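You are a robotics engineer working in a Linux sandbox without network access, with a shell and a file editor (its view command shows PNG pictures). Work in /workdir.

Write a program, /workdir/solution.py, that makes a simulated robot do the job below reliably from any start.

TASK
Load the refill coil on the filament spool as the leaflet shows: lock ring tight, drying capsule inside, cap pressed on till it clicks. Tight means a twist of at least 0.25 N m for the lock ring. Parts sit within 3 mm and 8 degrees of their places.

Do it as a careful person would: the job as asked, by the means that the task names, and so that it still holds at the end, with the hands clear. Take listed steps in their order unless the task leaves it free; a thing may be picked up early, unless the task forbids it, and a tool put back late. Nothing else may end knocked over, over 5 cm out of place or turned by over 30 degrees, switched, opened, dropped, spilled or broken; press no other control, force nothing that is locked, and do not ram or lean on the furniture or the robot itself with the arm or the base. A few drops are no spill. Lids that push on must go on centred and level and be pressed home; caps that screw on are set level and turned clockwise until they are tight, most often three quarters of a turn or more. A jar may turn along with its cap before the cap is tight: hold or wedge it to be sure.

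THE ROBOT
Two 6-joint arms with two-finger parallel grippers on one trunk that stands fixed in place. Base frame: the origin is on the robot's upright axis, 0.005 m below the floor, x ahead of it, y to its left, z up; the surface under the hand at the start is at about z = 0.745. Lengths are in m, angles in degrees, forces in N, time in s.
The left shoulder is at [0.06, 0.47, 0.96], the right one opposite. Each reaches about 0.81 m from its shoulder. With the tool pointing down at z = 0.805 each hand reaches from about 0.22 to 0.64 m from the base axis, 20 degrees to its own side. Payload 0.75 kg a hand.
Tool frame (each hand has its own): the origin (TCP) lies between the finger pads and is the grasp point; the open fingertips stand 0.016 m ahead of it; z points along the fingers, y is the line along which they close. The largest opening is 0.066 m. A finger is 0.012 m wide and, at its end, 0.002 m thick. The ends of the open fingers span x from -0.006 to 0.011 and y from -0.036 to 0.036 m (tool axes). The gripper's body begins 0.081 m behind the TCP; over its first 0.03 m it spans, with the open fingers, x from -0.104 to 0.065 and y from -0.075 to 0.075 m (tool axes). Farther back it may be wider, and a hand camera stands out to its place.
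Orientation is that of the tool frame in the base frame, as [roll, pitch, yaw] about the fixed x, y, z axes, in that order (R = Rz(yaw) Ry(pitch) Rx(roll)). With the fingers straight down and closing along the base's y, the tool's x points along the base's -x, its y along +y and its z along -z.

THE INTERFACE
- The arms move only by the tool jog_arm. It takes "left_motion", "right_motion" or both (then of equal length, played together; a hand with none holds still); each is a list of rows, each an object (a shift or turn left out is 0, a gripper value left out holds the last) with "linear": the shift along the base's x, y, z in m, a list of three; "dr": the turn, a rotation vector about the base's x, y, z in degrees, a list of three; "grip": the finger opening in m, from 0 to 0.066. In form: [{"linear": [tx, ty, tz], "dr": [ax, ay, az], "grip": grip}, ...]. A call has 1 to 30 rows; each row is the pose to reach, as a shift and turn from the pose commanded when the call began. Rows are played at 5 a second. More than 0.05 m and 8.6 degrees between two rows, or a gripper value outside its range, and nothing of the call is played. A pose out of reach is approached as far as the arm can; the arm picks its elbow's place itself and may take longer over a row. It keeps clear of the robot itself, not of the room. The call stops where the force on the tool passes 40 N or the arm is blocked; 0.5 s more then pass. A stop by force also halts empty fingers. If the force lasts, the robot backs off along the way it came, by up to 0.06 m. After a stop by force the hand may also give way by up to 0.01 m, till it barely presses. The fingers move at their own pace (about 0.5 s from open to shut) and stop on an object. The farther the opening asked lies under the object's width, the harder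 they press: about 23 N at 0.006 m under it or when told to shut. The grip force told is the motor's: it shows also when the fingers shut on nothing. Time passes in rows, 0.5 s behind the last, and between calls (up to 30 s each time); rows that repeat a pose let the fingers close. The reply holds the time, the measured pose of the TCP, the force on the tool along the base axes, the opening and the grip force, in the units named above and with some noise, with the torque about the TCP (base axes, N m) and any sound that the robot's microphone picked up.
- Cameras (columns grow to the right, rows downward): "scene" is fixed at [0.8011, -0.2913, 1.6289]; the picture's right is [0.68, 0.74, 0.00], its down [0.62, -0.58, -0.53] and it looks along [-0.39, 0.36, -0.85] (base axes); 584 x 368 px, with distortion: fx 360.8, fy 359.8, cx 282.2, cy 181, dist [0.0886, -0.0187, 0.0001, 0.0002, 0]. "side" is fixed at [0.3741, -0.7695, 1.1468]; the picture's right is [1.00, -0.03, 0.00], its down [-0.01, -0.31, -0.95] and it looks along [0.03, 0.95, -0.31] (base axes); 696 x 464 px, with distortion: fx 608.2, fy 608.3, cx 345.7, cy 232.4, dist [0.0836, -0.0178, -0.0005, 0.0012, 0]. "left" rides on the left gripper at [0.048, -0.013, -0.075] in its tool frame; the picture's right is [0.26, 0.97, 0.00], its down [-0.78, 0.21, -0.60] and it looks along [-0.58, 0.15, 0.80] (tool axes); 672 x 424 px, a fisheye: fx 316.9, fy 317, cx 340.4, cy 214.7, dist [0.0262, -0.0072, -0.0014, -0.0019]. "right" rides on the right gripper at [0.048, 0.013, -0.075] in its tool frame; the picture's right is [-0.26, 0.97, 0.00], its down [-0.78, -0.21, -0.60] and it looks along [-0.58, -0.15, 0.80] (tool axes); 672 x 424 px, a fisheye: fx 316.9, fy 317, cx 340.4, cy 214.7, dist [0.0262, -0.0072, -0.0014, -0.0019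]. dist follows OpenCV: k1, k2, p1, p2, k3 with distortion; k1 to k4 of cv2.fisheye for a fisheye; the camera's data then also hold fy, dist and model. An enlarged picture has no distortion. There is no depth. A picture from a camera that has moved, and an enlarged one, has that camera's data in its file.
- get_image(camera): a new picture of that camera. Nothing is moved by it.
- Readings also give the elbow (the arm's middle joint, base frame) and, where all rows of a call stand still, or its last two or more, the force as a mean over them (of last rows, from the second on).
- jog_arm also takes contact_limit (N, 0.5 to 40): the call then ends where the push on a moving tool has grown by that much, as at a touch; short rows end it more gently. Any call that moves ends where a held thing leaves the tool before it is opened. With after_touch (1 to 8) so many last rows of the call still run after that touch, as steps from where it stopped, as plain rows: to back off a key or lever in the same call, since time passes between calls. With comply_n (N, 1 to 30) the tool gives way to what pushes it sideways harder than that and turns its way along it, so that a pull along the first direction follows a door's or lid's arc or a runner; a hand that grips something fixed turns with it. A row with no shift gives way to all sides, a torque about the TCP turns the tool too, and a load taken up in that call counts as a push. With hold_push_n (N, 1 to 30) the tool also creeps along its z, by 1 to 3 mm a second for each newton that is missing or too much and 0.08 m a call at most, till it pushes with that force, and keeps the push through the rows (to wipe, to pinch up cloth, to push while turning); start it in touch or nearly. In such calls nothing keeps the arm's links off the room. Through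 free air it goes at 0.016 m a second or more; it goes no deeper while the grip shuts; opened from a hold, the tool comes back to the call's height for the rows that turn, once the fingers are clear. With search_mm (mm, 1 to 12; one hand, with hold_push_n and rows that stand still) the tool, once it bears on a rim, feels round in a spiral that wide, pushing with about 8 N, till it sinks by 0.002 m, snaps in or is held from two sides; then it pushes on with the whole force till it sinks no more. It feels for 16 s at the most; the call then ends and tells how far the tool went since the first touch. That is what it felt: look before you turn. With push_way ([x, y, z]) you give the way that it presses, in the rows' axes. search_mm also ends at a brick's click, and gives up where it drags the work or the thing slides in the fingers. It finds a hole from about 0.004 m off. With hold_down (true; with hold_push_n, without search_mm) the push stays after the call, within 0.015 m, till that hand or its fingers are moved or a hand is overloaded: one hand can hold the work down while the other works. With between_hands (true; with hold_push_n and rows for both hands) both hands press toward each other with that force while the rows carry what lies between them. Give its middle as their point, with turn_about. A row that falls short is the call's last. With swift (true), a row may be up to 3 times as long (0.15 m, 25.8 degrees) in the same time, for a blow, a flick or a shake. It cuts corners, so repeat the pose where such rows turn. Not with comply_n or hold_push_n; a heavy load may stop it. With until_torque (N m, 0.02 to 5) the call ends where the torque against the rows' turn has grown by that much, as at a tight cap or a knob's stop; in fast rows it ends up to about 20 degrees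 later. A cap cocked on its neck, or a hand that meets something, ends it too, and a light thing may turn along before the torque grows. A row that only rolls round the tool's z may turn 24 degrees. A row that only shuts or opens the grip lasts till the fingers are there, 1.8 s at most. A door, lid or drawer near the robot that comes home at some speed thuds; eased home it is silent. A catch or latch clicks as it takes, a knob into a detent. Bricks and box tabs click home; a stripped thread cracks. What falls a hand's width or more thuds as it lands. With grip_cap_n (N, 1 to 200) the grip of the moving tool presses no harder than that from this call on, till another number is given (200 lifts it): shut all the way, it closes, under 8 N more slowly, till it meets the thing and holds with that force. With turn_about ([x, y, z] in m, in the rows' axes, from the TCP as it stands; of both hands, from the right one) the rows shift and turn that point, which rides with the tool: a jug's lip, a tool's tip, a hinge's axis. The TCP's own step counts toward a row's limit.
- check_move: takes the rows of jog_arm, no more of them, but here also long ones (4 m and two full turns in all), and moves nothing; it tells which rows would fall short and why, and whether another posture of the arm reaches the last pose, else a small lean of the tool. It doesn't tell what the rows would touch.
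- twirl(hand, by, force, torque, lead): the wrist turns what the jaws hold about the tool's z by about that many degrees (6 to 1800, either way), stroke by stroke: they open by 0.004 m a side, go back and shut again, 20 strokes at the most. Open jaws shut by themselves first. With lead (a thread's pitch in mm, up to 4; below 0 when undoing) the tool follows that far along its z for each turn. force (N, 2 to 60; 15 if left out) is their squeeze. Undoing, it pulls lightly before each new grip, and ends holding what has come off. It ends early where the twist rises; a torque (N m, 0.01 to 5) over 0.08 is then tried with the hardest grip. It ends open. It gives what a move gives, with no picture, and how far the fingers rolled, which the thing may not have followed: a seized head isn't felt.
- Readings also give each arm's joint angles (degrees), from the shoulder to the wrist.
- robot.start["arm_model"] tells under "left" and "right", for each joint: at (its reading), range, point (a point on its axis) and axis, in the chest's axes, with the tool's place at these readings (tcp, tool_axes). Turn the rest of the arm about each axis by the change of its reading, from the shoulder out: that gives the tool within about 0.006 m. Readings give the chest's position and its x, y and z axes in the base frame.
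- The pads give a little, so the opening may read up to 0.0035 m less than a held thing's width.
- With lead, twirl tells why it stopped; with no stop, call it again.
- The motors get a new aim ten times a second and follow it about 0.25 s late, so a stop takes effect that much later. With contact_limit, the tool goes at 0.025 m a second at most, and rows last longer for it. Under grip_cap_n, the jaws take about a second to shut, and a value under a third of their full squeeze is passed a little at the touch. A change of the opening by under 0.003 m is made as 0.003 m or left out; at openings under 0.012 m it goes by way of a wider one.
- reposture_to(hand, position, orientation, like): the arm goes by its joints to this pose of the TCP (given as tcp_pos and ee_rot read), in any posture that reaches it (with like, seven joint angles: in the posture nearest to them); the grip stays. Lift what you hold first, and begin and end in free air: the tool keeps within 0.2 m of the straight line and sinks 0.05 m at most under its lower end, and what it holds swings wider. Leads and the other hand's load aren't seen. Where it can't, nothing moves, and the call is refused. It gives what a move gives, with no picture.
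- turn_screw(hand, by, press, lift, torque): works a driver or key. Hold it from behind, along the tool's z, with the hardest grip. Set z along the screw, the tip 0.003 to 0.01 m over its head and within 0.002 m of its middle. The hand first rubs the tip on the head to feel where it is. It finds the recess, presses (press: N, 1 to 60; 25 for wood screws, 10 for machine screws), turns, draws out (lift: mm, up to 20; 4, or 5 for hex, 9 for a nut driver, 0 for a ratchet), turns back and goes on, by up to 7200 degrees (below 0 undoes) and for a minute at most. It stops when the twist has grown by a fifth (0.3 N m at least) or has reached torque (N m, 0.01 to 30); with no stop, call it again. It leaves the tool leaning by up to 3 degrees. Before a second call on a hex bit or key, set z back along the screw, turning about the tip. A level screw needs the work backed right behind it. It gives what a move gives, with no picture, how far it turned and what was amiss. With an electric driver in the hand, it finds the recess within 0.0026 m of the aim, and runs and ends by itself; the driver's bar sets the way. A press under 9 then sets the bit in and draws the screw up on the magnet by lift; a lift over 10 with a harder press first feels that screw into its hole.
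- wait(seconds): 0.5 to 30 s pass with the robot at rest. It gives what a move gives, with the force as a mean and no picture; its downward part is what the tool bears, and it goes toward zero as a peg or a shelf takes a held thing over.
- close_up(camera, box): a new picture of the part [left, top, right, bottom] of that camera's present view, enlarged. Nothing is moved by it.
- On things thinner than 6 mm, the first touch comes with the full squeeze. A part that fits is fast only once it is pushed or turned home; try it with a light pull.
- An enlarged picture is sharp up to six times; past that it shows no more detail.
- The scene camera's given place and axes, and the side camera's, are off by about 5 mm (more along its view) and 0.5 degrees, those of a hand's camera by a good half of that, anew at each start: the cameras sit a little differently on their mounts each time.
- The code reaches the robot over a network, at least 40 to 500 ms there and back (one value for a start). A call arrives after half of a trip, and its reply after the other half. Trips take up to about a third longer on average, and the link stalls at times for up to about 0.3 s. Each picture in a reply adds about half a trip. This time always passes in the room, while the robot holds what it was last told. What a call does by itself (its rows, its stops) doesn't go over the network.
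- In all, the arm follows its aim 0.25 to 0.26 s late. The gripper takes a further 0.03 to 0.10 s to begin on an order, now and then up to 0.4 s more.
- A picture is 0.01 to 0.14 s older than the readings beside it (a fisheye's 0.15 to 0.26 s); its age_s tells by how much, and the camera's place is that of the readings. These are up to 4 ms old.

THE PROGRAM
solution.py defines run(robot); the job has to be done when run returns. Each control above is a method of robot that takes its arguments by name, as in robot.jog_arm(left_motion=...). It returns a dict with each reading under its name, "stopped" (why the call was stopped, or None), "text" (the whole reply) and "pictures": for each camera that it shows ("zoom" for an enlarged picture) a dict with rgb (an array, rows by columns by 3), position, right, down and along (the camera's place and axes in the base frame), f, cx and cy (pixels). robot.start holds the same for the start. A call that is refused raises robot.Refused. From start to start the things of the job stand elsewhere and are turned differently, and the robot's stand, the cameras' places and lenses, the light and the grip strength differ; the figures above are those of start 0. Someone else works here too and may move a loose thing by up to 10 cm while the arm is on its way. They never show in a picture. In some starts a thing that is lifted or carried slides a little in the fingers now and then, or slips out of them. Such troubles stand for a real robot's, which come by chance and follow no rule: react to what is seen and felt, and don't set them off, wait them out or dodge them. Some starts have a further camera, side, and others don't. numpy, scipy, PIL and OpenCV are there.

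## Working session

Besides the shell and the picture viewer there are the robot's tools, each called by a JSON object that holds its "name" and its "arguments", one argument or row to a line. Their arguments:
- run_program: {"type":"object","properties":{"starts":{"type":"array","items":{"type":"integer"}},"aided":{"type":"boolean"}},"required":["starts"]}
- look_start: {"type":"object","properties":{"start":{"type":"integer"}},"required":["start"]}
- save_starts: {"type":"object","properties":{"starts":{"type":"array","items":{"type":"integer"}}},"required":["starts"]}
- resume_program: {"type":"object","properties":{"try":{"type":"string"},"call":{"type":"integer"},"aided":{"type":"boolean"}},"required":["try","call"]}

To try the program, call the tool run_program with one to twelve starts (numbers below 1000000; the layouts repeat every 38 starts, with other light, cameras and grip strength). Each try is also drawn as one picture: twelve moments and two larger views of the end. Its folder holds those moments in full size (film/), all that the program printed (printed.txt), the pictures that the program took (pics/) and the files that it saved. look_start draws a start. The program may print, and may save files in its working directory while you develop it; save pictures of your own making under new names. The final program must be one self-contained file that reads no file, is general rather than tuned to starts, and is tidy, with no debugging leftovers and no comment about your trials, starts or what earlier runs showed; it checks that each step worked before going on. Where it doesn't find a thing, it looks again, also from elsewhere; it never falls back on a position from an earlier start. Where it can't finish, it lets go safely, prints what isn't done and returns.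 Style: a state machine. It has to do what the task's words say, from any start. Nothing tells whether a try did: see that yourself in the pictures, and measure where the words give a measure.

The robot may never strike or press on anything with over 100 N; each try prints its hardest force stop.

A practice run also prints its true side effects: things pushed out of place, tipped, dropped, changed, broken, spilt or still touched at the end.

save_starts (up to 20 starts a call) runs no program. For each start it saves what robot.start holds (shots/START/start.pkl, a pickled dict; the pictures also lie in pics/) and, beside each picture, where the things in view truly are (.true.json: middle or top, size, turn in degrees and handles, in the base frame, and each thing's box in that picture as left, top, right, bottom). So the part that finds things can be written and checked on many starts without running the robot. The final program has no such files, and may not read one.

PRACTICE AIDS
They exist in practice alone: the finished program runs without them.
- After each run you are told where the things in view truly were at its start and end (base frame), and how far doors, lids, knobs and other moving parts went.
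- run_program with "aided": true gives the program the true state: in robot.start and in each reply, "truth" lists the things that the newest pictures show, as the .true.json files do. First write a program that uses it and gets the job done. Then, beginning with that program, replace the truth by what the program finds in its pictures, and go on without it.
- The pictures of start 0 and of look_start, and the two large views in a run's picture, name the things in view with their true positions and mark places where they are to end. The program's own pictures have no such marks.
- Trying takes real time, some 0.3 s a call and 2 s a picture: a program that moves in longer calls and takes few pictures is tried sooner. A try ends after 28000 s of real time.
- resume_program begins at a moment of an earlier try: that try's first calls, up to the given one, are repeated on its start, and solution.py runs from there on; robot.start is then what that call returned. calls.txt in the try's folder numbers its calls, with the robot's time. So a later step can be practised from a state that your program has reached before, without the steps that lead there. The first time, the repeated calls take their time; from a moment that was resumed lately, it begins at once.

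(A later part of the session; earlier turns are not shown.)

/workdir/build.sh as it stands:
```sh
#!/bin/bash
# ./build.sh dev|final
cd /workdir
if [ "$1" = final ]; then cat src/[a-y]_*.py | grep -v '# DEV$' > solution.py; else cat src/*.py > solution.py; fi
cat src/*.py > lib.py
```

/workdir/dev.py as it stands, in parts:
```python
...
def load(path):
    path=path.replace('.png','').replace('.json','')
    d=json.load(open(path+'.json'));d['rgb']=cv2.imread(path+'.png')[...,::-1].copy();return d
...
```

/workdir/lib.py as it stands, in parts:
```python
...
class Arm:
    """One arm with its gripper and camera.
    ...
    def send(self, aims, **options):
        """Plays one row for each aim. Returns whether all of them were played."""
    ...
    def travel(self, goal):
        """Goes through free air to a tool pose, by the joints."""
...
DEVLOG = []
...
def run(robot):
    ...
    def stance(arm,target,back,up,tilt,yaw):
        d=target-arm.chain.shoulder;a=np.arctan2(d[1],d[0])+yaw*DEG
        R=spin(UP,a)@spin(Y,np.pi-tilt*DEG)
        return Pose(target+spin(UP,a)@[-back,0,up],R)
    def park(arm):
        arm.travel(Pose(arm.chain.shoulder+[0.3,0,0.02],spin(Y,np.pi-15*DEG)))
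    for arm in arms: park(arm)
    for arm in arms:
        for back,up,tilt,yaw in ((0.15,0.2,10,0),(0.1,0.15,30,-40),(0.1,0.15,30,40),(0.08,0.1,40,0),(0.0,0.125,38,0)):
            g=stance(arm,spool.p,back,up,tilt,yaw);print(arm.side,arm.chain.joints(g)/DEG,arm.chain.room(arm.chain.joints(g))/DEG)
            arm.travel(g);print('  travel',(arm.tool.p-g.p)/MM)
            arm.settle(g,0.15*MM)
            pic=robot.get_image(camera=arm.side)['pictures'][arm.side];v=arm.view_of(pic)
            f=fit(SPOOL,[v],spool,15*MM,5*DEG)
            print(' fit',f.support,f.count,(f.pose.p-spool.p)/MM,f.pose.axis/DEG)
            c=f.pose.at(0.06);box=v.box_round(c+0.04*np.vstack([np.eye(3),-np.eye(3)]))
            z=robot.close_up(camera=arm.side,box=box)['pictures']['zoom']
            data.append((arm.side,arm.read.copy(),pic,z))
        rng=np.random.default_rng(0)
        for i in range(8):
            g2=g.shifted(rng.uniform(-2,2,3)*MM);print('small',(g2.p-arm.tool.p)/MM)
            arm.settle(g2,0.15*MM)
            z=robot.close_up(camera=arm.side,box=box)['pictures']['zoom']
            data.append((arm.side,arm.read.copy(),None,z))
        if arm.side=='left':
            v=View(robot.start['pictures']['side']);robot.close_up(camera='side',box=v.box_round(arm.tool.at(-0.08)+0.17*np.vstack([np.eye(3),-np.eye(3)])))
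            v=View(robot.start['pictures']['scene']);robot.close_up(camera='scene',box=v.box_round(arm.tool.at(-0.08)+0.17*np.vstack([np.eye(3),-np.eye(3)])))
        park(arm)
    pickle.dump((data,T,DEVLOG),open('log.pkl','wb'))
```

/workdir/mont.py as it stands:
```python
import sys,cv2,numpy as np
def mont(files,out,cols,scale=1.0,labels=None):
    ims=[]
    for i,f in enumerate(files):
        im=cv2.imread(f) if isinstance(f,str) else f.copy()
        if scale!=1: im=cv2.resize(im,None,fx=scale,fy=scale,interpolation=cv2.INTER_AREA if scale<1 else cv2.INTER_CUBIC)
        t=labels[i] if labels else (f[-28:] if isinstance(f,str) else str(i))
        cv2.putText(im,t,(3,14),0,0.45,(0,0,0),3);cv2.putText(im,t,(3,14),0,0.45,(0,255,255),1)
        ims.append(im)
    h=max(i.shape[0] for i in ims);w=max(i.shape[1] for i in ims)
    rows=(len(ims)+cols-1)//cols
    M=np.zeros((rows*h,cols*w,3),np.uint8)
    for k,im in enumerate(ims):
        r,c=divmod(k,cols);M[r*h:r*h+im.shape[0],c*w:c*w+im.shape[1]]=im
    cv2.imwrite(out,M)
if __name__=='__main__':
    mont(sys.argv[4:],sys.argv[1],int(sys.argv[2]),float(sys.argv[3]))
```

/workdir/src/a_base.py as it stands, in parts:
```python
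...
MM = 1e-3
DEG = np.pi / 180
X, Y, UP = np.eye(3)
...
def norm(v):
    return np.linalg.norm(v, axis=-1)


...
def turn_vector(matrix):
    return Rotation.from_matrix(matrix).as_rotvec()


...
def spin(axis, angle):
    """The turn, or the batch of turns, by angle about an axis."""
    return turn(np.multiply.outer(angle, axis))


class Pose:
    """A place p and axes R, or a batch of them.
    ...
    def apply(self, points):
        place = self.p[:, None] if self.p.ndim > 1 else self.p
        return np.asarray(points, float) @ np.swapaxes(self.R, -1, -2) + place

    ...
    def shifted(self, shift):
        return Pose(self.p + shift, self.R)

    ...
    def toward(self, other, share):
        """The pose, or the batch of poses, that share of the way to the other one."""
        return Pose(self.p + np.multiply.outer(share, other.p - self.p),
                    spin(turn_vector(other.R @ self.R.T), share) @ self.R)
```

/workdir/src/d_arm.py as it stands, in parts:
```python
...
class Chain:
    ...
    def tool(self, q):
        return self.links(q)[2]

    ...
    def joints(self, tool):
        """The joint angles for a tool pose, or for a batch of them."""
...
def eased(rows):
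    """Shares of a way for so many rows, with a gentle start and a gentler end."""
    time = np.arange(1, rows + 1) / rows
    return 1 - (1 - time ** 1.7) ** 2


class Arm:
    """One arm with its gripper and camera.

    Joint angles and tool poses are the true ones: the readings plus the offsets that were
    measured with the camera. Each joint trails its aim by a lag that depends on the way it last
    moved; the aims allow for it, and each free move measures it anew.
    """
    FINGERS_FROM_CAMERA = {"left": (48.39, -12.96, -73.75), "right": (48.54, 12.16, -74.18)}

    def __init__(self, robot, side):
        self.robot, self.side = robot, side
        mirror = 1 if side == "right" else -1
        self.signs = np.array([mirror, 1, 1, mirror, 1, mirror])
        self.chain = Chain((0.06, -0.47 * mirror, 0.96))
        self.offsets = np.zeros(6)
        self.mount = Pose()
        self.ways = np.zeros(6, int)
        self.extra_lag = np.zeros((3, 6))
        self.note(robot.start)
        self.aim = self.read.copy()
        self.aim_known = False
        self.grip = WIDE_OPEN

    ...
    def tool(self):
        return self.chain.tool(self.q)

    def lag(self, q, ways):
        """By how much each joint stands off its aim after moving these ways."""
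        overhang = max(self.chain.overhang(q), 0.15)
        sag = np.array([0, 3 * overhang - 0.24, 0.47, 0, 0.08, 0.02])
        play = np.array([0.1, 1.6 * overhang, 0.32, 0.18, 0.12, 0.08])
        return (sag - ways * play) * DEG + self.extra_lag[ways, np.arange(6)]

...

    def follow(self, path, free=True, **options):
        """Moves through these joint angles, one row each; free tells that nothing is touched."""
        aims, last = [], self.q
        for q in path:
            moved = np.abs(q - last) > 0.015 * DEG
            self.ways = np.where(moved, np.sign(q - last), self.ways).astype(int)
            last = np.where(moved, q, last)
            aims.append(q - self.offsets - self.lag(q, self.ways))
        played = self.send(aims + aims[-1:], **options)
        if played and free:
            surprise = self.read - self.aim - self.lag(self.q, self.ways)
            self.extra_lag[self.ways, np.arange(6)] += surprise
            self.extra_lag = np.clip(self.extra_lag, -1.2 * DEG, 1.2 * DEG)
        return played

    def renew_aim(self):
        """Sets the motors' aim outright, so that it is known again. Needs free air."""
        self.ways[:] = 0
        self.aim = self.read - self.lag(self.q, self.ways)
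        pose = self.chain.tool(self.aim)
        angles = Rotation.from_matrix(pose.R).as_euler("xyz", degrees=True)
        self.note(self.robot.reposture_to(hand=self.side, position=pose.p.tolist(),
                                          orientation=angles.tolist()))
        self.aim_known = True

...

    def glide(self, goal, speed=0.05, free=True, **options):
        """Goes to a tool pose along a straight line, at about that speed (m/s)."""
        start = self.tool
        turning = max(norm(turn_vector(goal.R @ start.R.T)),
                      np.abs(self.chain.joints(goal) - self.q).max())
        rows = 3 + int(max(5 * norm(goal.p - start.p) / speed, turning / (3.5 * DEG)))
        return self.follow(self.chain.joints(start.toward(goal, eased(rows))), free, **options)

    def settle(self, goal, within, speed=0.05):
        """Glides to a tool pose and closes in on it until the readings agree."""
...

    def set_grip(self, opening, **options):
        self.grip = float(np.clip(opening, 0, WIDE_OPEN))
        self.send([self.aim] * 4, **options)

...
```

{"name": "run_program", "arguments": {
  "starts": [0,8,13],
  "aided": true
}}

```text
start 0: the program ran to its end; ended at 294 s after 212 calls; force stops 0; side effects: none; picture: runs/008_start0/film.png
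truly, at the start (base frame, m): refill coil middle [0.446, 0.358, 0.773], turned -12.0 degrees; spool flange middle [0.541, -0.153, 0.765], turned -71.0 degrees; drying capsule middle [0.34, 0.167, 0.787], turned -85.0 degrees; lock ring middle [0.345, 0.047, 0.76], turned -85.0 degrees; stem cap middle [0.325, -0.138, 0.766], turned -12.0 degrees; work board middle [0.439, 0.065, 0.756], turned -85.0 degrees; spool half middle [0.484, 0.068, 0.795], turned -85.0 degrees
truly, at the end (base frame, m): refill coil middle [0.446, 0.358, 0.773], turned -12.0 degrees; spool flange middle [0.541, -0.153, 0.765], turned -71.0 degrees; drying capsule middle [0.34, 0.167, 0.787], turned -85.0 degrees; lock ring middle [0.345, 0.047, 0.76], turned -85.0 degrees; stem cap middle [0.325, -0.138, 0.766], turned -12.0 degrees
right [0.28 0.19 1.52] [-0.05 -0.12  0.01  0.23 -0.07  0.26]
  settle right [-0.72 -1.21 -2.97] [ 0.02  0.12  0.14 -0.18  0.24 -0.04]
  settle right [-0.84 -0.22 -2.97] [-0.03  0.18  0.11  0.41 -0.01 -0.34]
small [2.15 0.57 0.8 ]
  settle right [-0.45 -0.38  1.2 ] [ 0.04 -0.19  0.1  -0.15  0.17  0.29]
  settle right [ 0.45 -0.17 -0.51] [-0.01  0.14 -0.22 -0.16  0.18  0.19]
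  settle right [1.44 0.22 0.59] [-0.03  0.16 -0.36 -0.26  0.04  0.09]
  settle right [0.84 0.12 2.3 ] [-0.02 -0.2   0.08 -0.16 -0.24  0.09]
  settle right [-1.04  0.73  0.89] [ 0.01 -0.1   0.04  0.54  0.02 -0.61]
  settle right [-1.14  0.54 -0.11] [ 0.   -0.03  0.06  0.54  0.04 -0.61]
small [ 0.83 -3.67  3.02]
  settle right [ 0.46 -0.34 -0.22] [ 0.05 -0.04  0.17 -0.53 -0.23  0.66]
  settle right [ 1.77 -0.13  0.68] [-0.15 -0.03  0.11  0.17 -0.5   0.16]
  settle right [-0.54 -0.85 -1.11] [-0.06  0.04 -0.01  0.27  0.36 -0.04]
  settle right [-0.44 -0.84 -1.11] [-0.06  0.03  0.02  0.26  0.29 -0.44]
  settle right [0.57 0.96 2.28] [ 0.02  0.01 -0.36 -0.02  0.11 -0.24]
  settle right [0.66 0.66 1.68] [ 0.03 -0.09  0.01 -0.24 -0.31  0.46]
small [-3.39  2.66 -2.44]
  settle right [-0.91 -0.17 -1.26] [ 0.09 -0.06  0.32 -0.2  -0.17 -0.1 ]
  settle right [-0.71  0.04 -1.77] [ 0.09  0.06  0.2  -0.2  -0.16  0.4 ]
  settle right [-0.4   1.45  2.83] [ 0.05  0.06 -0.66  0.29  0.58  0.1 ]
  settle right [1.39 0.84 2.04] [-0.12  0.1  -0.46  0.4   0.05 -0.1 ]
  settle right [ 0.5  -2.15 -2.17] [-0.13 -0.14  0.63 -0.1  -0.33 -0.3 ]
  settle right [-0.31  0.04 -3.77] [ 0.06  0.45 -0.3  -0.21  0.24  0.1 ]
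small [ 0.8  -1.8   1.71]
  settle right [-1.09  0.52  0.68] [ 0.02  0.01 -0.25  0.45  0.45 -0.17]
  settle right [ 0.19 -0.4   0.29] [ 0.01 -0.01 -0.08 -0.25  0.2  -0.27]
  settle right [ 0.19 -0.3   0.39] [ 0.02 -0.01 -0.1  -0.25  0.19  0.13]
  settle right [0.6  0.2  0.99] [ 0.02 -0.03 -0.07 -0.25 -0.08  0.43]
  settle right [ 0.5   0.   -0.91] [ 0.03 -0.02  0.33 -0.35 -0.59  0.43]
  settle right [-2.6  -1.8  -5.41] [-0.02 -0.03  0.82  0.54 -0.09 -0.57]
small [1.9  2.79 7.89]
  settle right [-2.1   0.01 -2.09] [ 0.13  0.03  0.18  0.07  0.19 -0.25]
  settle right [1.   0.62 1.71] [-0.03 -0.03 -0.13 -0.04 -0.2   0.15]
  settle right [ 0.71 -0.47  1.31] [-0.04 -0.09 -0.08 -0.14  0.13  0.15]
  settle right [ 0.81 -0.48  1.31] [-0.03 -0.08 -0.09 -0.24  0.12  0.25]
  settle right [-0.91  0.41 -1.39] [-0.02 -0.09  0.54  0.56 -0.64 -0.35]
  settle right [-0.31  0.71  0.22] [-0.03 -0.05  0.16  0.46 -0.33 -0.35]

start 8: the program ran to its end; ended at 286 s after 212 calls; force stops 0; side effects: none; picture: runs/008_start8/film.png
truly, at the start (base frame, m): refill coil middle [0.629, 0.2, 0.764], turned 179.0 degrees; spool flange middle [0.587, -0.239, 0.756], turned -119.0 degrees; drying capsule middle [0.476, 0.114, 0.778], turned -96.0 degrees; lock ring middle [0.475, 0.042, 0.751], turned 66.0 degrees; stem cap middle [0.452, 0.177, 0.757], turned 115.0 degrees; work board middle [0.554, -0.004, 0.747], turned -96.0 degrees; spool half middle [0.599, -0.009, 0.786], turned -96.0 degrees
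truly, at the end (base frame, m): refill coil middle [0.629, 0.2, 0.764], turned 179.0 degrees; spool flange middle [0.587, -0.239, 0.756], turned -119.0 degrees; drying capsule middle [0.476, 0.114, 0.778], turned -96.0 degrees; lock ring middle [0.475, 0.042, 0.751], turned 66.0 degrees; stem cap middle [0.452, 0.177, 0.757], turned 115.0 degrees
[ 0.27 -0.52  0.32] [-0.07  0.05 -0.2   0.14  0.26 -0.16]
  settle right [ 0.27 -0.52  0.32] [-0.07  0.05 -0.2   0.14  0.26 -0.16]
  settle right [ 0.17 -0.02  0.32] [-0.03  0.06 -0.19  0.12  0.16 -0.06]
small [ 1.15  0.36 -2.49]
  settle right [ 1.55 -1.27 -1.01] [-0.05  0.13 -0.04 -0.52 -0.16  0.02]
  settle right [-3.66  1.62 -2.6 ] [ 0.27 -0.21  0.76  0.09 -0.18  0.22]
  settle right [-1.23 -0.26 -0.61] [ 0.09 -0.07  0.11 -0.21  0.3   0.02]
  settle right [1.25 1.73 0.99] [ 0.06  0.03  0.06 -0.12 -0.85 -0.08]
  settle right [1.65 1.23 2.49] [-0.03  0.03 -0.25  0.08 -0.47  0.82]
  settle right [ 0.06 -0.76  0.39] [-0.03  0.06 -0.29 -0.11  0.48  0.22]
small [-0.37 -2.37  2.52]
  settle right [-0.52 -0.13 -1.02] [ 0.04  0.13 -0.17 -0.09  0.31 -0.08]
  settle right [-0.43 -0.33  0.28] [ 0.   -0.03 -0.07  0.    0.3  -0.18]
  settle right [ 0.17 -0.13 -0.92] [-0.08 -0.05  0.33  0.31 -0.39 -0.08]
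  settle right [-0.53 -0.23 -2.42] [-0.03  0.05  0.31  0.2  -0.21  0.12]
  settle right [0.45 0.25 3.79] [-0.01  0.03 -0.79  0.    0.75 -0.18]
  settle right [1.16 0.46 2.88] [-0.03  0.04 -0.51 -0.    0.17 -0.18]
small [-3.89  2.86 -3.63]
  settle right [-0.9  -0.95 -4.46] [-0.02  0.    0.73  0.07 -0.43 -0.07]
  settle right [-0.3  -0.46 -4.67] [-0.01  0.08  0.71 -0.03 -0.74  0.03]
  settle right [-0.11 -0.26  1.04] [-0.02 -0.2   0.21  0.07 -0.05 -0.37]
  settle right [0.5  0.05 4.13] [-0.04 -0.23 -0.26  0.06  0.3  -0.17]
  settle right [0.07 0.33 1.44] [ 0.01 -0.01 -0.24  0.05  0.2  -0.07]
  settle right [-0.31  0.25 -0.16] [ 0.02  0.12 -0.26  0.06  0.28 -0.07]
small [ 0.8  -2.01 -1.89]
  settle right [ 0.38 -0.3  -1.91] [-0.    0.2  -0.05 -0.18 -0.09  0.16]
  settle right [-0.11 -0.81 -0.21] [-0.01 -0.23  0.5  -0.16 -0.26  0.16]
  settle right [-0.6  -0.7   0.39] [-0.02 -0.24  0.32  0.03  0.07  0.16]
  settle right [-0.59  0.42 -1.12] [ 0.15 -0.04  0.31 -0.47 -0.3  -0.14]
  settle right [0.5  0.8  0.69] [-0.04  0.04 -0.09  0.33 -0.24  0.06]
  settle right [-0.01 -0.6  -0.71] [-0.06  0.13 -0.22  0.13  0.34  0.16]
small [-0.69  1.59  3.19]
  settle right [1.58 0.8  4.12] [-0.04  0.1  -0.83  0.02  0.32 -0.31]
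  settle right [-1.1  -0.29  1.21] [ 0.03 -0.44  0.61  0.03 -0.13  0.49]
  settle right [-0.2  -0.09 -3.68] [ 0.04  0.43 -0.27 -0.17  0.16  0.59]
  settle right [-0.2  -0.29 -0.59] [ 0.03  0.4  -0.88 -0.17  0.97 -0.11]
  settle right [ 1.2  -0.18  0.51] [-0.1  -0.04  0.12  0.12 -0.42 -0.41]
  settle right [ 0.4   0.02 -3.19] [-0.08  0.    0.73  0.33 -1.02  0.09]

start 13: the program ran to its end; ended at 300 s after 207 calls; force stops 0; side effects: none; picture: runs/008_start13/film.png
truly, at the start (base frame, m): refill coil middle [0.561, 0.261, 0.775], turned -125.0 degrees; spool flange middle [0.521, -0.19, 0.767], turned -96.0 degrees; drying capsule middle [0.458, 0.131, 0.789], turned -159.0 degrees; lock ring middle [0.399, -0.028, 0.762], turned -102.0 degrees; stem cap middle [0.357, -0.13, 0.768], turned -167.0 degrees; work board middle [0.495, 0.008, 0.758], turned -96.0 degrees; spool half middle [0.54, 0.004, 0.797], turned -96.0 degrees
truly, at the end (base frame, m): refill coil middle [0.561, 0.261, 0.775], turned -125.0 degrees; spool flange middle [0.521, -0.19, 0.767], turned -96.0 degrees; drying capsule middle [0.458, 0.131, 0.789], turned -159.0 degrees; lock ring middle [0.399, -0.028, 0.762], turned -102.0 degrees; stem cap middle [0.357, -0.13, 0.768], turned -167.0 degrees
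.17 -0.32 -1.27] [-0.07  0.14 -0.07  0.24  0.07 -0.66]
  settle right [ 0.27 -0.52 -1.27] [-0.07  0.13 -0.05  0.14  0.08 -0.56]
  settle right [0.47 1.28 1.03] [ 0.1   0.02 -0.08 -0.27 -0.34  0.54]
small [ 0.85 -0.93 -3.19]
  settle right [-0.33  3.34  0.79] [ 0.21  0.35 -0.72  0.07  0.12 -0.15]
  settle right [1.56 0.13 1.39] [-0.1   0.21 -0.69  0.07  0.48  0.05]
  settle right [-1.25 -0.88 -0.6 ] [ 0.04 -0.29  0.63 -0.13 -0.24  0.05]
  settle right [-0.14 -0.17  0.59] [ 0.04 -0.31  0.64 -0.23 -0.72  0.05]
  settle right [-0.84 -1.06 -0.31] [-0.04 -0.13  0.17  0.16  0.3  -0.05]
  settle right [-0.74  0.24  0.19] [ 0.1   0.02 -0.18 -0.23  0.38  0.25]
small [ 0.43 -3.36  2.72]
  settle right [1.66 1.25 0.38] [-0.03  0.26 -0.39  0.06 -0.3  -0.11]
  settle right [ 0.46 -0.05  0.79] [-0.04 -0.08  0.07  0.06 -0.18 -0.11]
  settle right [-0.43  0.47 -1.22] [ 0.08  0.24 -0.32 -0.15  0.35  0.19]
  settle right [-0.13 -0.34 -0.22] [-0.02  0.   -0.01  0.05  0.14 -0.11]
  settle right [-0.24 -0.34  0.68] [-0.03 -0.11  0.06  0.14  0.12 -0.01]
  settle right [0.46 0.06 0.28] [-0.01 -0.02  0.04 -0.05 -0.19  0.09]
small [-3.19  3.26 -1.04]
  settle right [ 0.09 -0.06  0.64] [ 0.01 -0.14  0.21 -0.08 -0.26  0.17]
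  settle right [0.4  0.25 1.03] [ 0.01  0.11 -0.47 -0.08  0.48  0.17]
  settle right [-0.5  -0.86 -0.96] [ 0.01 -0.06  0.22 -0.18  0.05  0.17]
  settle right [-0.31 -0.06 -0.36] [-0.01 -0.06  0.19  0.11 -0.16  0.07]
  settle right [ 0.1   0.34 -0.86] [-0.01  0.14 -0.09  0.11 -0.05  0.17]
  settle right [-0.51  0.94 -0.47] [-0.    0.08 -0.05  0.52 -0.08 -0.73]
small [ 1.01 -2.7  -1.59]
  settle right [ 0.51 -0.98  0.18] [-0.02 -0.03 -0.02 -0.37  0.17 -0.56]
  settle right [-0.1  -0.79 -1.92] [-0.01 -0.06  0.54 -0.17 -0.56  0.24]
  settle right [-0.8  -0.79 -2.61] [-0.01 -0.    0.45  0.03 -0.27  0.34]
  settle right [-0.5   0.31  0.38] [-0.01 -0.03 -0.05  0.33  0.14 -0.46]
  settle right [0.4  0.11 0.59] [-0.01 -0.01 -0.04 -0.07 -0.06 -0.26]
  settle right [0.5  0.62 1.08] [-0.03 -0.04 -0.02  0.23 -0.24  0.04]
small [-1.21  0.37  1.39]
  settle right [ 0.41 -0.18  1.21] [-0.05 -0.08 -0.06  0.07  0.07  0.04]
  settle right [-0.7   0.01 -1.49] [ 0.16  0.14 -0.09 -0.64  0.25  0.74]
  settle right [-0.9   1.31  0.51] [ 0.12  0.01 -0.1   0.07  0.05 -0.26]
  settle right [ 0.4  -0.39  0.21] [-0.08  0.02 -0.1   0.17  0.14  0.04]
  settle right [ 0.4  -0.39  0.21] [-0.06  0.02 -0.1   0.07  0.14  0.14]
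  settle right [ 0.3  -0.29  0.21] [-0.07  0.02 -0.1   0.17  0.14 -0.16]
```

```bash
cd /workdir && grep -E "travel|fit|!!|^left|^right" runs/008_start8/printed.txt | head -40; cat > plot.py <<'E'
import numpy as np,cv2
def plot(series,w=1400,h=220,title='',xy=False):
    im=np.full((h,w,3),255,np.uint8);cols=[(200,0,0),(0,0,220),(0,150,0),(0,140,220),(150,0,150),(0,0,0)]
    S=[(np.array(s[0]),np.array(s[1])) if xy else (np.arange(len(s)),np.array(s)) for s in series]
    X=np.concatenate([s[0] for s in S]);Yv=np.concatenate([s[1] for s in S]);x0,x1,y0,y1=X.min(),X.max(),Yv.min(),Yv.max()
    f=lambda x,y:(int(50+(x-x0)/(x1-x0+1e-12)*(w-60)),int(h-15-(y-y0)/(y1-y0+1e-12)*(h-25)))
    for y in np.linspace(y0,y1,5): cv2.line(im,f(x0,y),f(x1,y),(220,220,220));cv2.putText(im,'%.2f'%y,(0,f(x0,y)[1]+4),0,0.4,(0,0,0))
    for x in np.linspace(x0,x1,5): cv2.line(im,f(x,y0),f(x,y1),(220,220,220));cv2.putText(im,'%.2f'%x,(f(x,y0)[0]-25,h-3),0,0.4,(0,0,0))
    for k,(x,y) in enumerate(S):
        P=[f(a,b) for a,b in zip(x,y)]
        for p in P: cv2.circle(im,p,2,cols[k%6],-1)
        if not xy: cv2.polylines(im,[np.array(P)],False,cols[k%6],1,cv2.LINE_AA)
    cv2.putText(im,title,(60,20),0,0.5,(0,0,0));return im
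E
python3 - <<'E'
from dev import *
from plot import plot
data,T,L=pickle.load(open('runs/008_start8/log.pkl','rb'))
L=[l for l in L if l[0]=='left'][-56:-1]
A=np.degrees([l[1] for l in L]);R=np.degrees([l[2] for l in L])
cv2.imwrite('tmp/p.png',np.vstack([plot([A[2:,j],R[2:,j]],h=170,title='j%d aim blue, read red'%(j+1)) for j in range(6)]))
E
```

```text
left [-41.63  39.48  53.02  -0.    77.51   0.  ] 24.52378200730648
  travel [-1.19 -0.14 -0.1 ]
 fit 0.8436911487758946 448 [ 1.7  15.5   0.85] [-1.48 -3.96 57.14]
left [-28.88  56.24  35.71 -24.96  70.61  57.49] 7.711270595790981
  travel [0.25 1.77 0.2 ]
 fit 0.8100172711571675 469 [ -3.03  13.54 -13.44] [-0.8  -4.07 57.15]
left [-54.37  56.24  35.71  24.96  70.61 -57.49] 7.711270595791102
  travel [-0.84 -0.34  1.7 ]
 fit 0.7997054491899853 543 [1.2  3.33 7.5 ] [-2.39 -3.02 57.17]
left [-41.63  43.04  75.14   0.    21.83  -0.  ] 11.825088309317204
  travel [ 0.2  -0.85 -4.9 ]
 fit 0.810126582278481 576 [-9.08 -0.28 -6.5 ] [-1.22 -3.08 57.2 ]
left [-41.63  65.88  24.47  -0.    51.64   0.  ] -3.52627958778133
  travel [1.8  1.01 0.8 ]
 fit 0.8561643835616438 250 [-2.69  5.79 -4.95] [-1.71 -3.43 57.17]
right [40.54 36.33 58.6   0.   75.07 -0.  ] 27.674706193650664
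  travel [ 0.39 -1.1   0.1 ]
 fit 0.7942857142857143 417 [ 6.73 -8.48  5.76] [-3.03  3.53 57.11]
right [ 53.55  51.77  44.34 -25.72  66.96  59.65] 12.230076080969573
  travel [ 0.39  0.75 -0.3 ]
 fit 0.7767988252569751 529 [ 2.48  8.63 13.49] [-3.92  1.4  57.14]
right [ 27.53  51.77  44.34  25.72  66.96 -59.65] 12.230076080969573
  travel [-1.47 -1.06 -2.3 ]
 fit 0.780327868852459 476 [ -0.65  -8.62 -12.52] [-1.95  3.99 57.12]
right [40.54 40.92 79.24  0.   19.84 -0.  ] 9.843989215070962
  travel [ 0.09 -0.21 -1.4 ]
 fit 0.7631578947368421 551 [-10.16  10.35   0.66] [-2.65  1.86 57.2 ]
right [40.54 59.33 37.46  0.   45.22 -0.  ] 4.670186483548061
  travel [ 0.81 -0.69 -1.5 ]
 fit 0.7701863354037267 248 [-3.46  3.28 -0.33] [-3.09  2.2  57.17]
```

View /workdir/tmp/p.png

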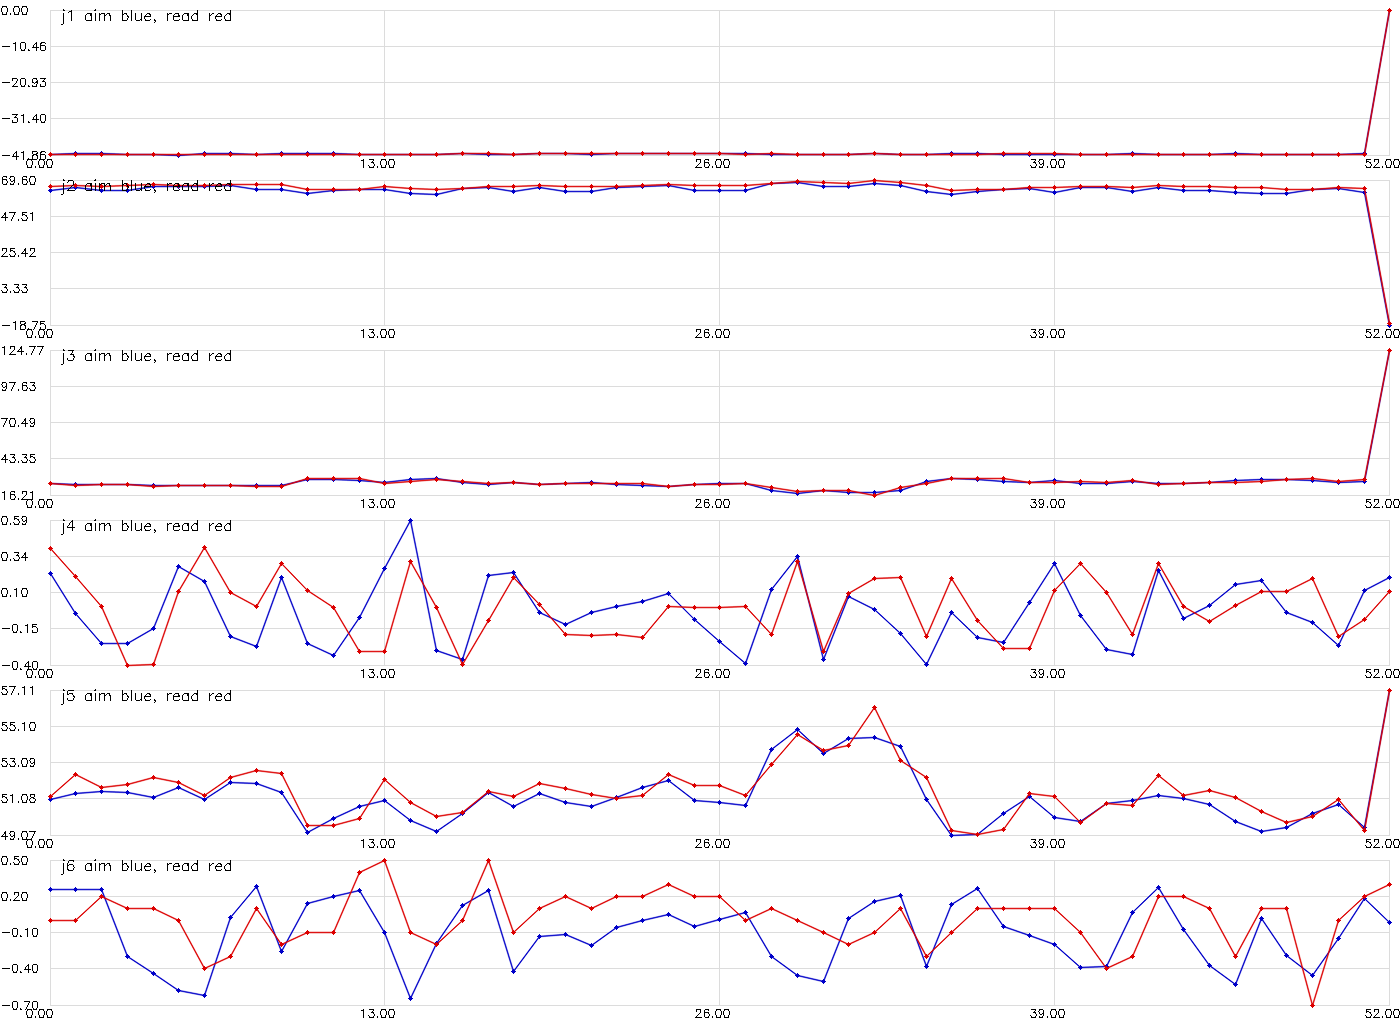

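```bash
cd /workdir && cp src/zz_exp.py tmp/exp1.py && cat > src/zz_exp.py <<'E'
def run(robot):
    arm=Arm(robot,'right')
    arm.travel(Pose(arm.chain.shoulder+[0.62,0,-0.08],spin(Y,np.pi-33*DEG)))
    DEVLOG.clear()
    for i in range(8): arm.send([arm.aim]*2)
    for j in range(6):
        st=[0.05,0.25,0.12,0.1,0.1,0.1][j]
        for sg in (1,-1):
            for i in range(14):
                arm.send([arm.aim+np.eye(6)[j]*sg*st*DEG]*2)
    pickle.dump(DEVLOG,open('log.pkl','wb'))
E
./build.sh dev
```

```text
(no output)
```

{"name": "run_program", "arguments": {
  "starts": [0],
  "aided": true
}}

```text
start 0: the program ran to its end; ended at 182 s after 178 calls; force stops 0; side effects: none; picture: runs/009_start0/film.png
truly, at the start (base frame, m): refill coil middle [0.446, 0.358, 0.773], turned -12.0 degrees; spool flange middle [0.541, -0.153, 0.765], turned -71.0 degrees; drying capsule middle [0.34, 0.167, 0.787], turned -85.0 degrees; lock ring middle [0.345, 0.047, 0.76], turned -85.0 degrees; stem cap middle [0.325, -0.138, 0.766], turned -12.0 degrees; work board middle [0.439, 0.065, 0.756], turned -85.0 degrees; spool half middle [0.484, 0.068, 0.795], turned -85.0 degrees
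truly, at the end (base frame, m): refill coil middle [0.446, 0.358, 0.773], turned -12.0 degrees; spool flange middle [0.541, -0.153, 0.765], turned -71.0 degrees; drying capsule middle [0.34, 0.167, 0.787], turned -85.0 degrees; lock ring middle [0.345, 0.047, 0.76], turned -85.0 degrees; stem cap middle [0.325, -0.138, 0.766], turned -12.0 degrees; work board middle [0.439, 0.065, 0.756], turned -85.0 degrees; spool half middle [0.484, 0.068, 0.795], turned -85.0 degrees
```

```bash
cd /workdir && python3 - <<'E'
from dev import *
from plot import plot
L=pickle.load(open(sorted(glob.glob('runs/*/log.pkl'))[-1],'rb'))
A=np.degrees([l[1] for l in L]);R=np.degrees([l[2] for l in L])
cv2.imwrite('tmp/p.png',np.vstack([plot([A[:,j],R[:,j]],h=170,title='j%d aim blue, read red'%(j+1)) for j in range(6)]))
E
```

```text
(no output)
```

View /workdir/tmp/p.png

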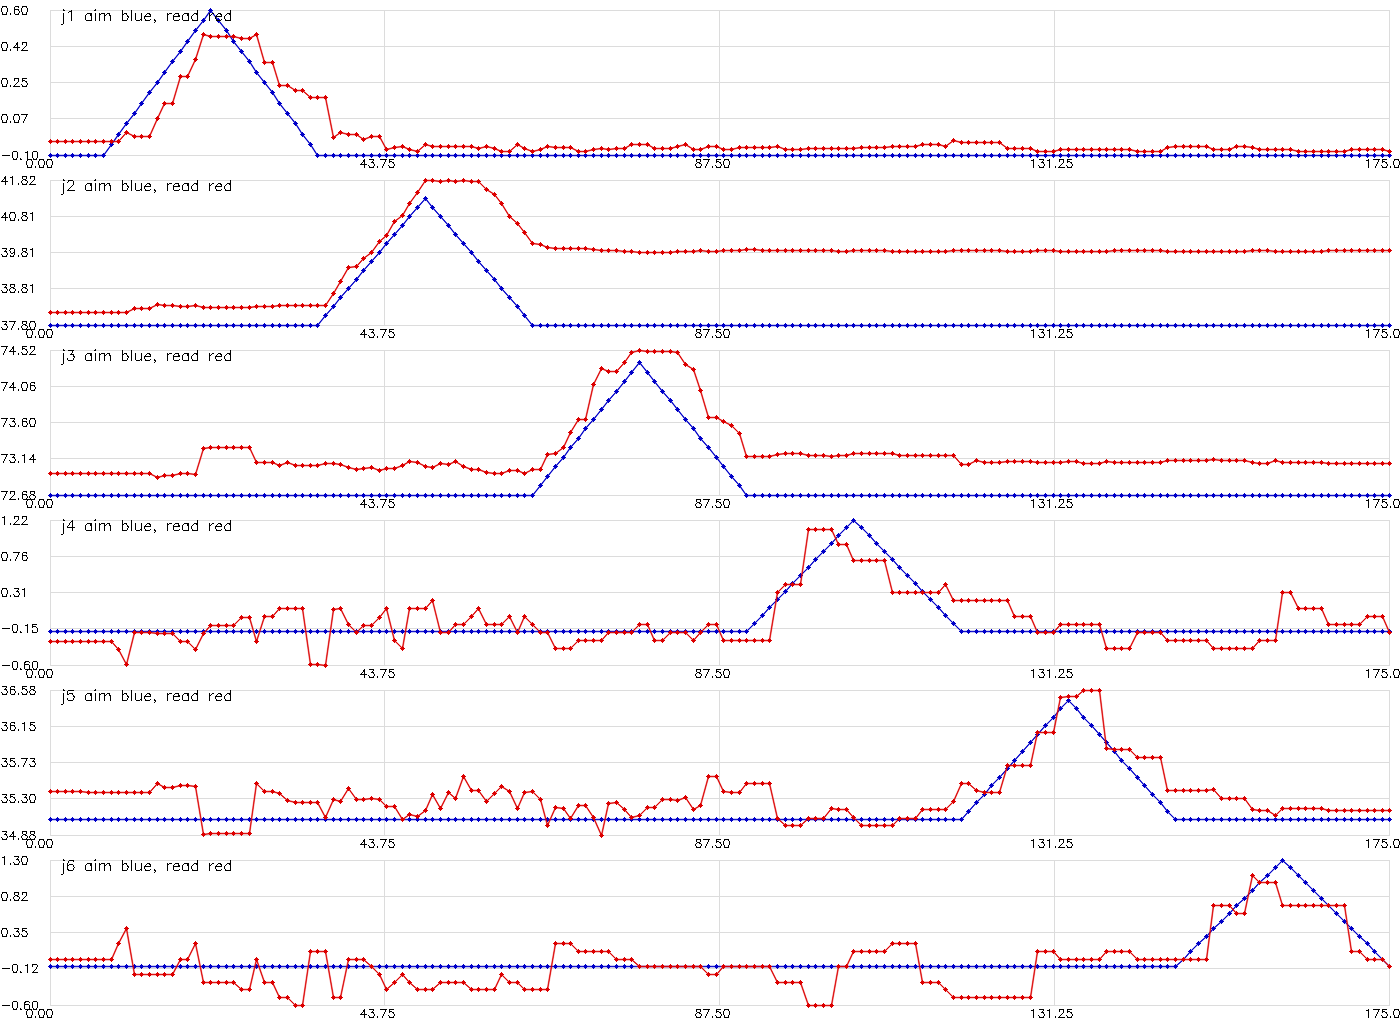

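```bash
cd /workdir && python3 - <<'E'
s=open('src/d_arm.py').read()
a=s.index('    def follow(');b=s.index('    def renew_aim')
s=s[:a]+'''    def follow(self, path, free=True, **options):
        """Moves through these joint angles, one row each; free tells that nothing is touched."""
        aims, start, last, ways = [], self.q, self.q, np.zeros(6, int)
        for q in path:
            moved = np.abs(q - last) > self.LEAST_MOVE
            ways = np.where(moved, np.sign(q - last), ways).astype(int)
            last = np.where(moved, q, last)
            aims.append(q - self.offsets - self.lag(q, ways))
        played = self.send(aims + aims[-1:], **options)
        if played and free:
            surprise = np.clip(self.q - path[-1], -0.5 * DEG, 0.5 * DEG)
            telling = np.abs(path[-1] - start) > 0.5 * DEG
            self.extra_lag[ways, np.arange(6)] += self.LEARNING * surprise * telling
            self.extra_lag[0] = self.extra_lag[1:].mean(0)
        return played

'''+s[b:]
a=s.index('    def glide(');b=s.index('    def set_grip')
s=s[:a]+'''    def sparing(self, path, point):
        """The same move of a point on the tool, made with as few of the big joints as will do."""
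        slopes = self.chain.slopes(path[-1], point) / self.LEEWAY[:, None]
        for resting in ([0, 1, 2], [0, 2], [1, 2], [0], [2]):
            moving = np.setdiff1d(np.arange(6), resting)
            change = np.zeros_like(path)
            change[:, resting] = self.q[resting] - path[:, resting]
            change[:, moving] = -change @ slopes.T @ np.linalg.pinv(slopes[:, moving]).T
            if norm(change @ slopes.T).max() < 1:
                return path + change
        return path

    def glide(self, goal, speed=0.05, free=True, point=(0, 0, 0), **options):
        """Goes straight to a tool pose at about that speed, minding most this point of the tool."""
        start = self.tool
        turning = max(norm(turn_vector(goal.R @ start.R.T)),
                      np.abs(self.chain.joints(goal) - self.q).max())
        rows = 3 + int(max(5 * norm(goal.p - start.p) / speed, turning / (3.5 * DEG)))
        path = self.chain.joints(start.toward(goal, eased(rows)))
        return self.follow(self.sparing(path, goal.apply(point)), free, **options)

'''+s[b:]
s=s.replace('''        self.ways = np.zeros(6, int)
''','').replace('''        self.ways[:] = 0
        self.aim = self.read - self.lag(self.q, self.ways)''','''        self.aim = self.read - self.lag(self.q, 0)''')
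s=s.replace('''    FINGERS_FROM_CAMERA = {"left": (48.39, -12.96, -73.75), "right": (48.54, 12.16, -74.18)}
''','''    LEAST_MOVE = np.array([0.02, 0.02, 0.05, 1, 0.8, 1]) * DEG
    LEARNING = np.array([0.15, 0.4, 0.3, 0.05, 0.08, 0.05])
    LEEWAY = np.array([0.15 * MM, 0.15 * MM, 0.8 * MM, 0.7 * DEG, 0.7 * DEG, 2 * DEG])
''').replace('0.32, 0.18, 0.12, 0.08])','0.28, 0.12, 0.1, 0.06])')
open('src/d_arm.py','w').write(s)
e=open('tmp/exp1.py').read()
e=e.replace("arm.settle(g,0.15*MM)","arm.glide(g);print('  glide',(arm.tool.p-g.p)/MM)")
e=e.replace("arm.settle(g2,0.15*MM)","arm.glide(g2);print('  small1',(arm.tool.p-g2.p)/MM);arm.glide(g2);print('  small2',(arm.tool.p-g2.p)/MM);g2=g2.shifted(-UP*6*MM);arm.glide(g2,0.01);print('  down',(arm.tool.p-g2.p)/MM)")
e=e.replace("(0.0,0.125,38,0)","(0.0,0.125,43,0)")
open('src/zz_exp.py','w').write(e)
E
./build.sh dev
```

```text
(no output)
```

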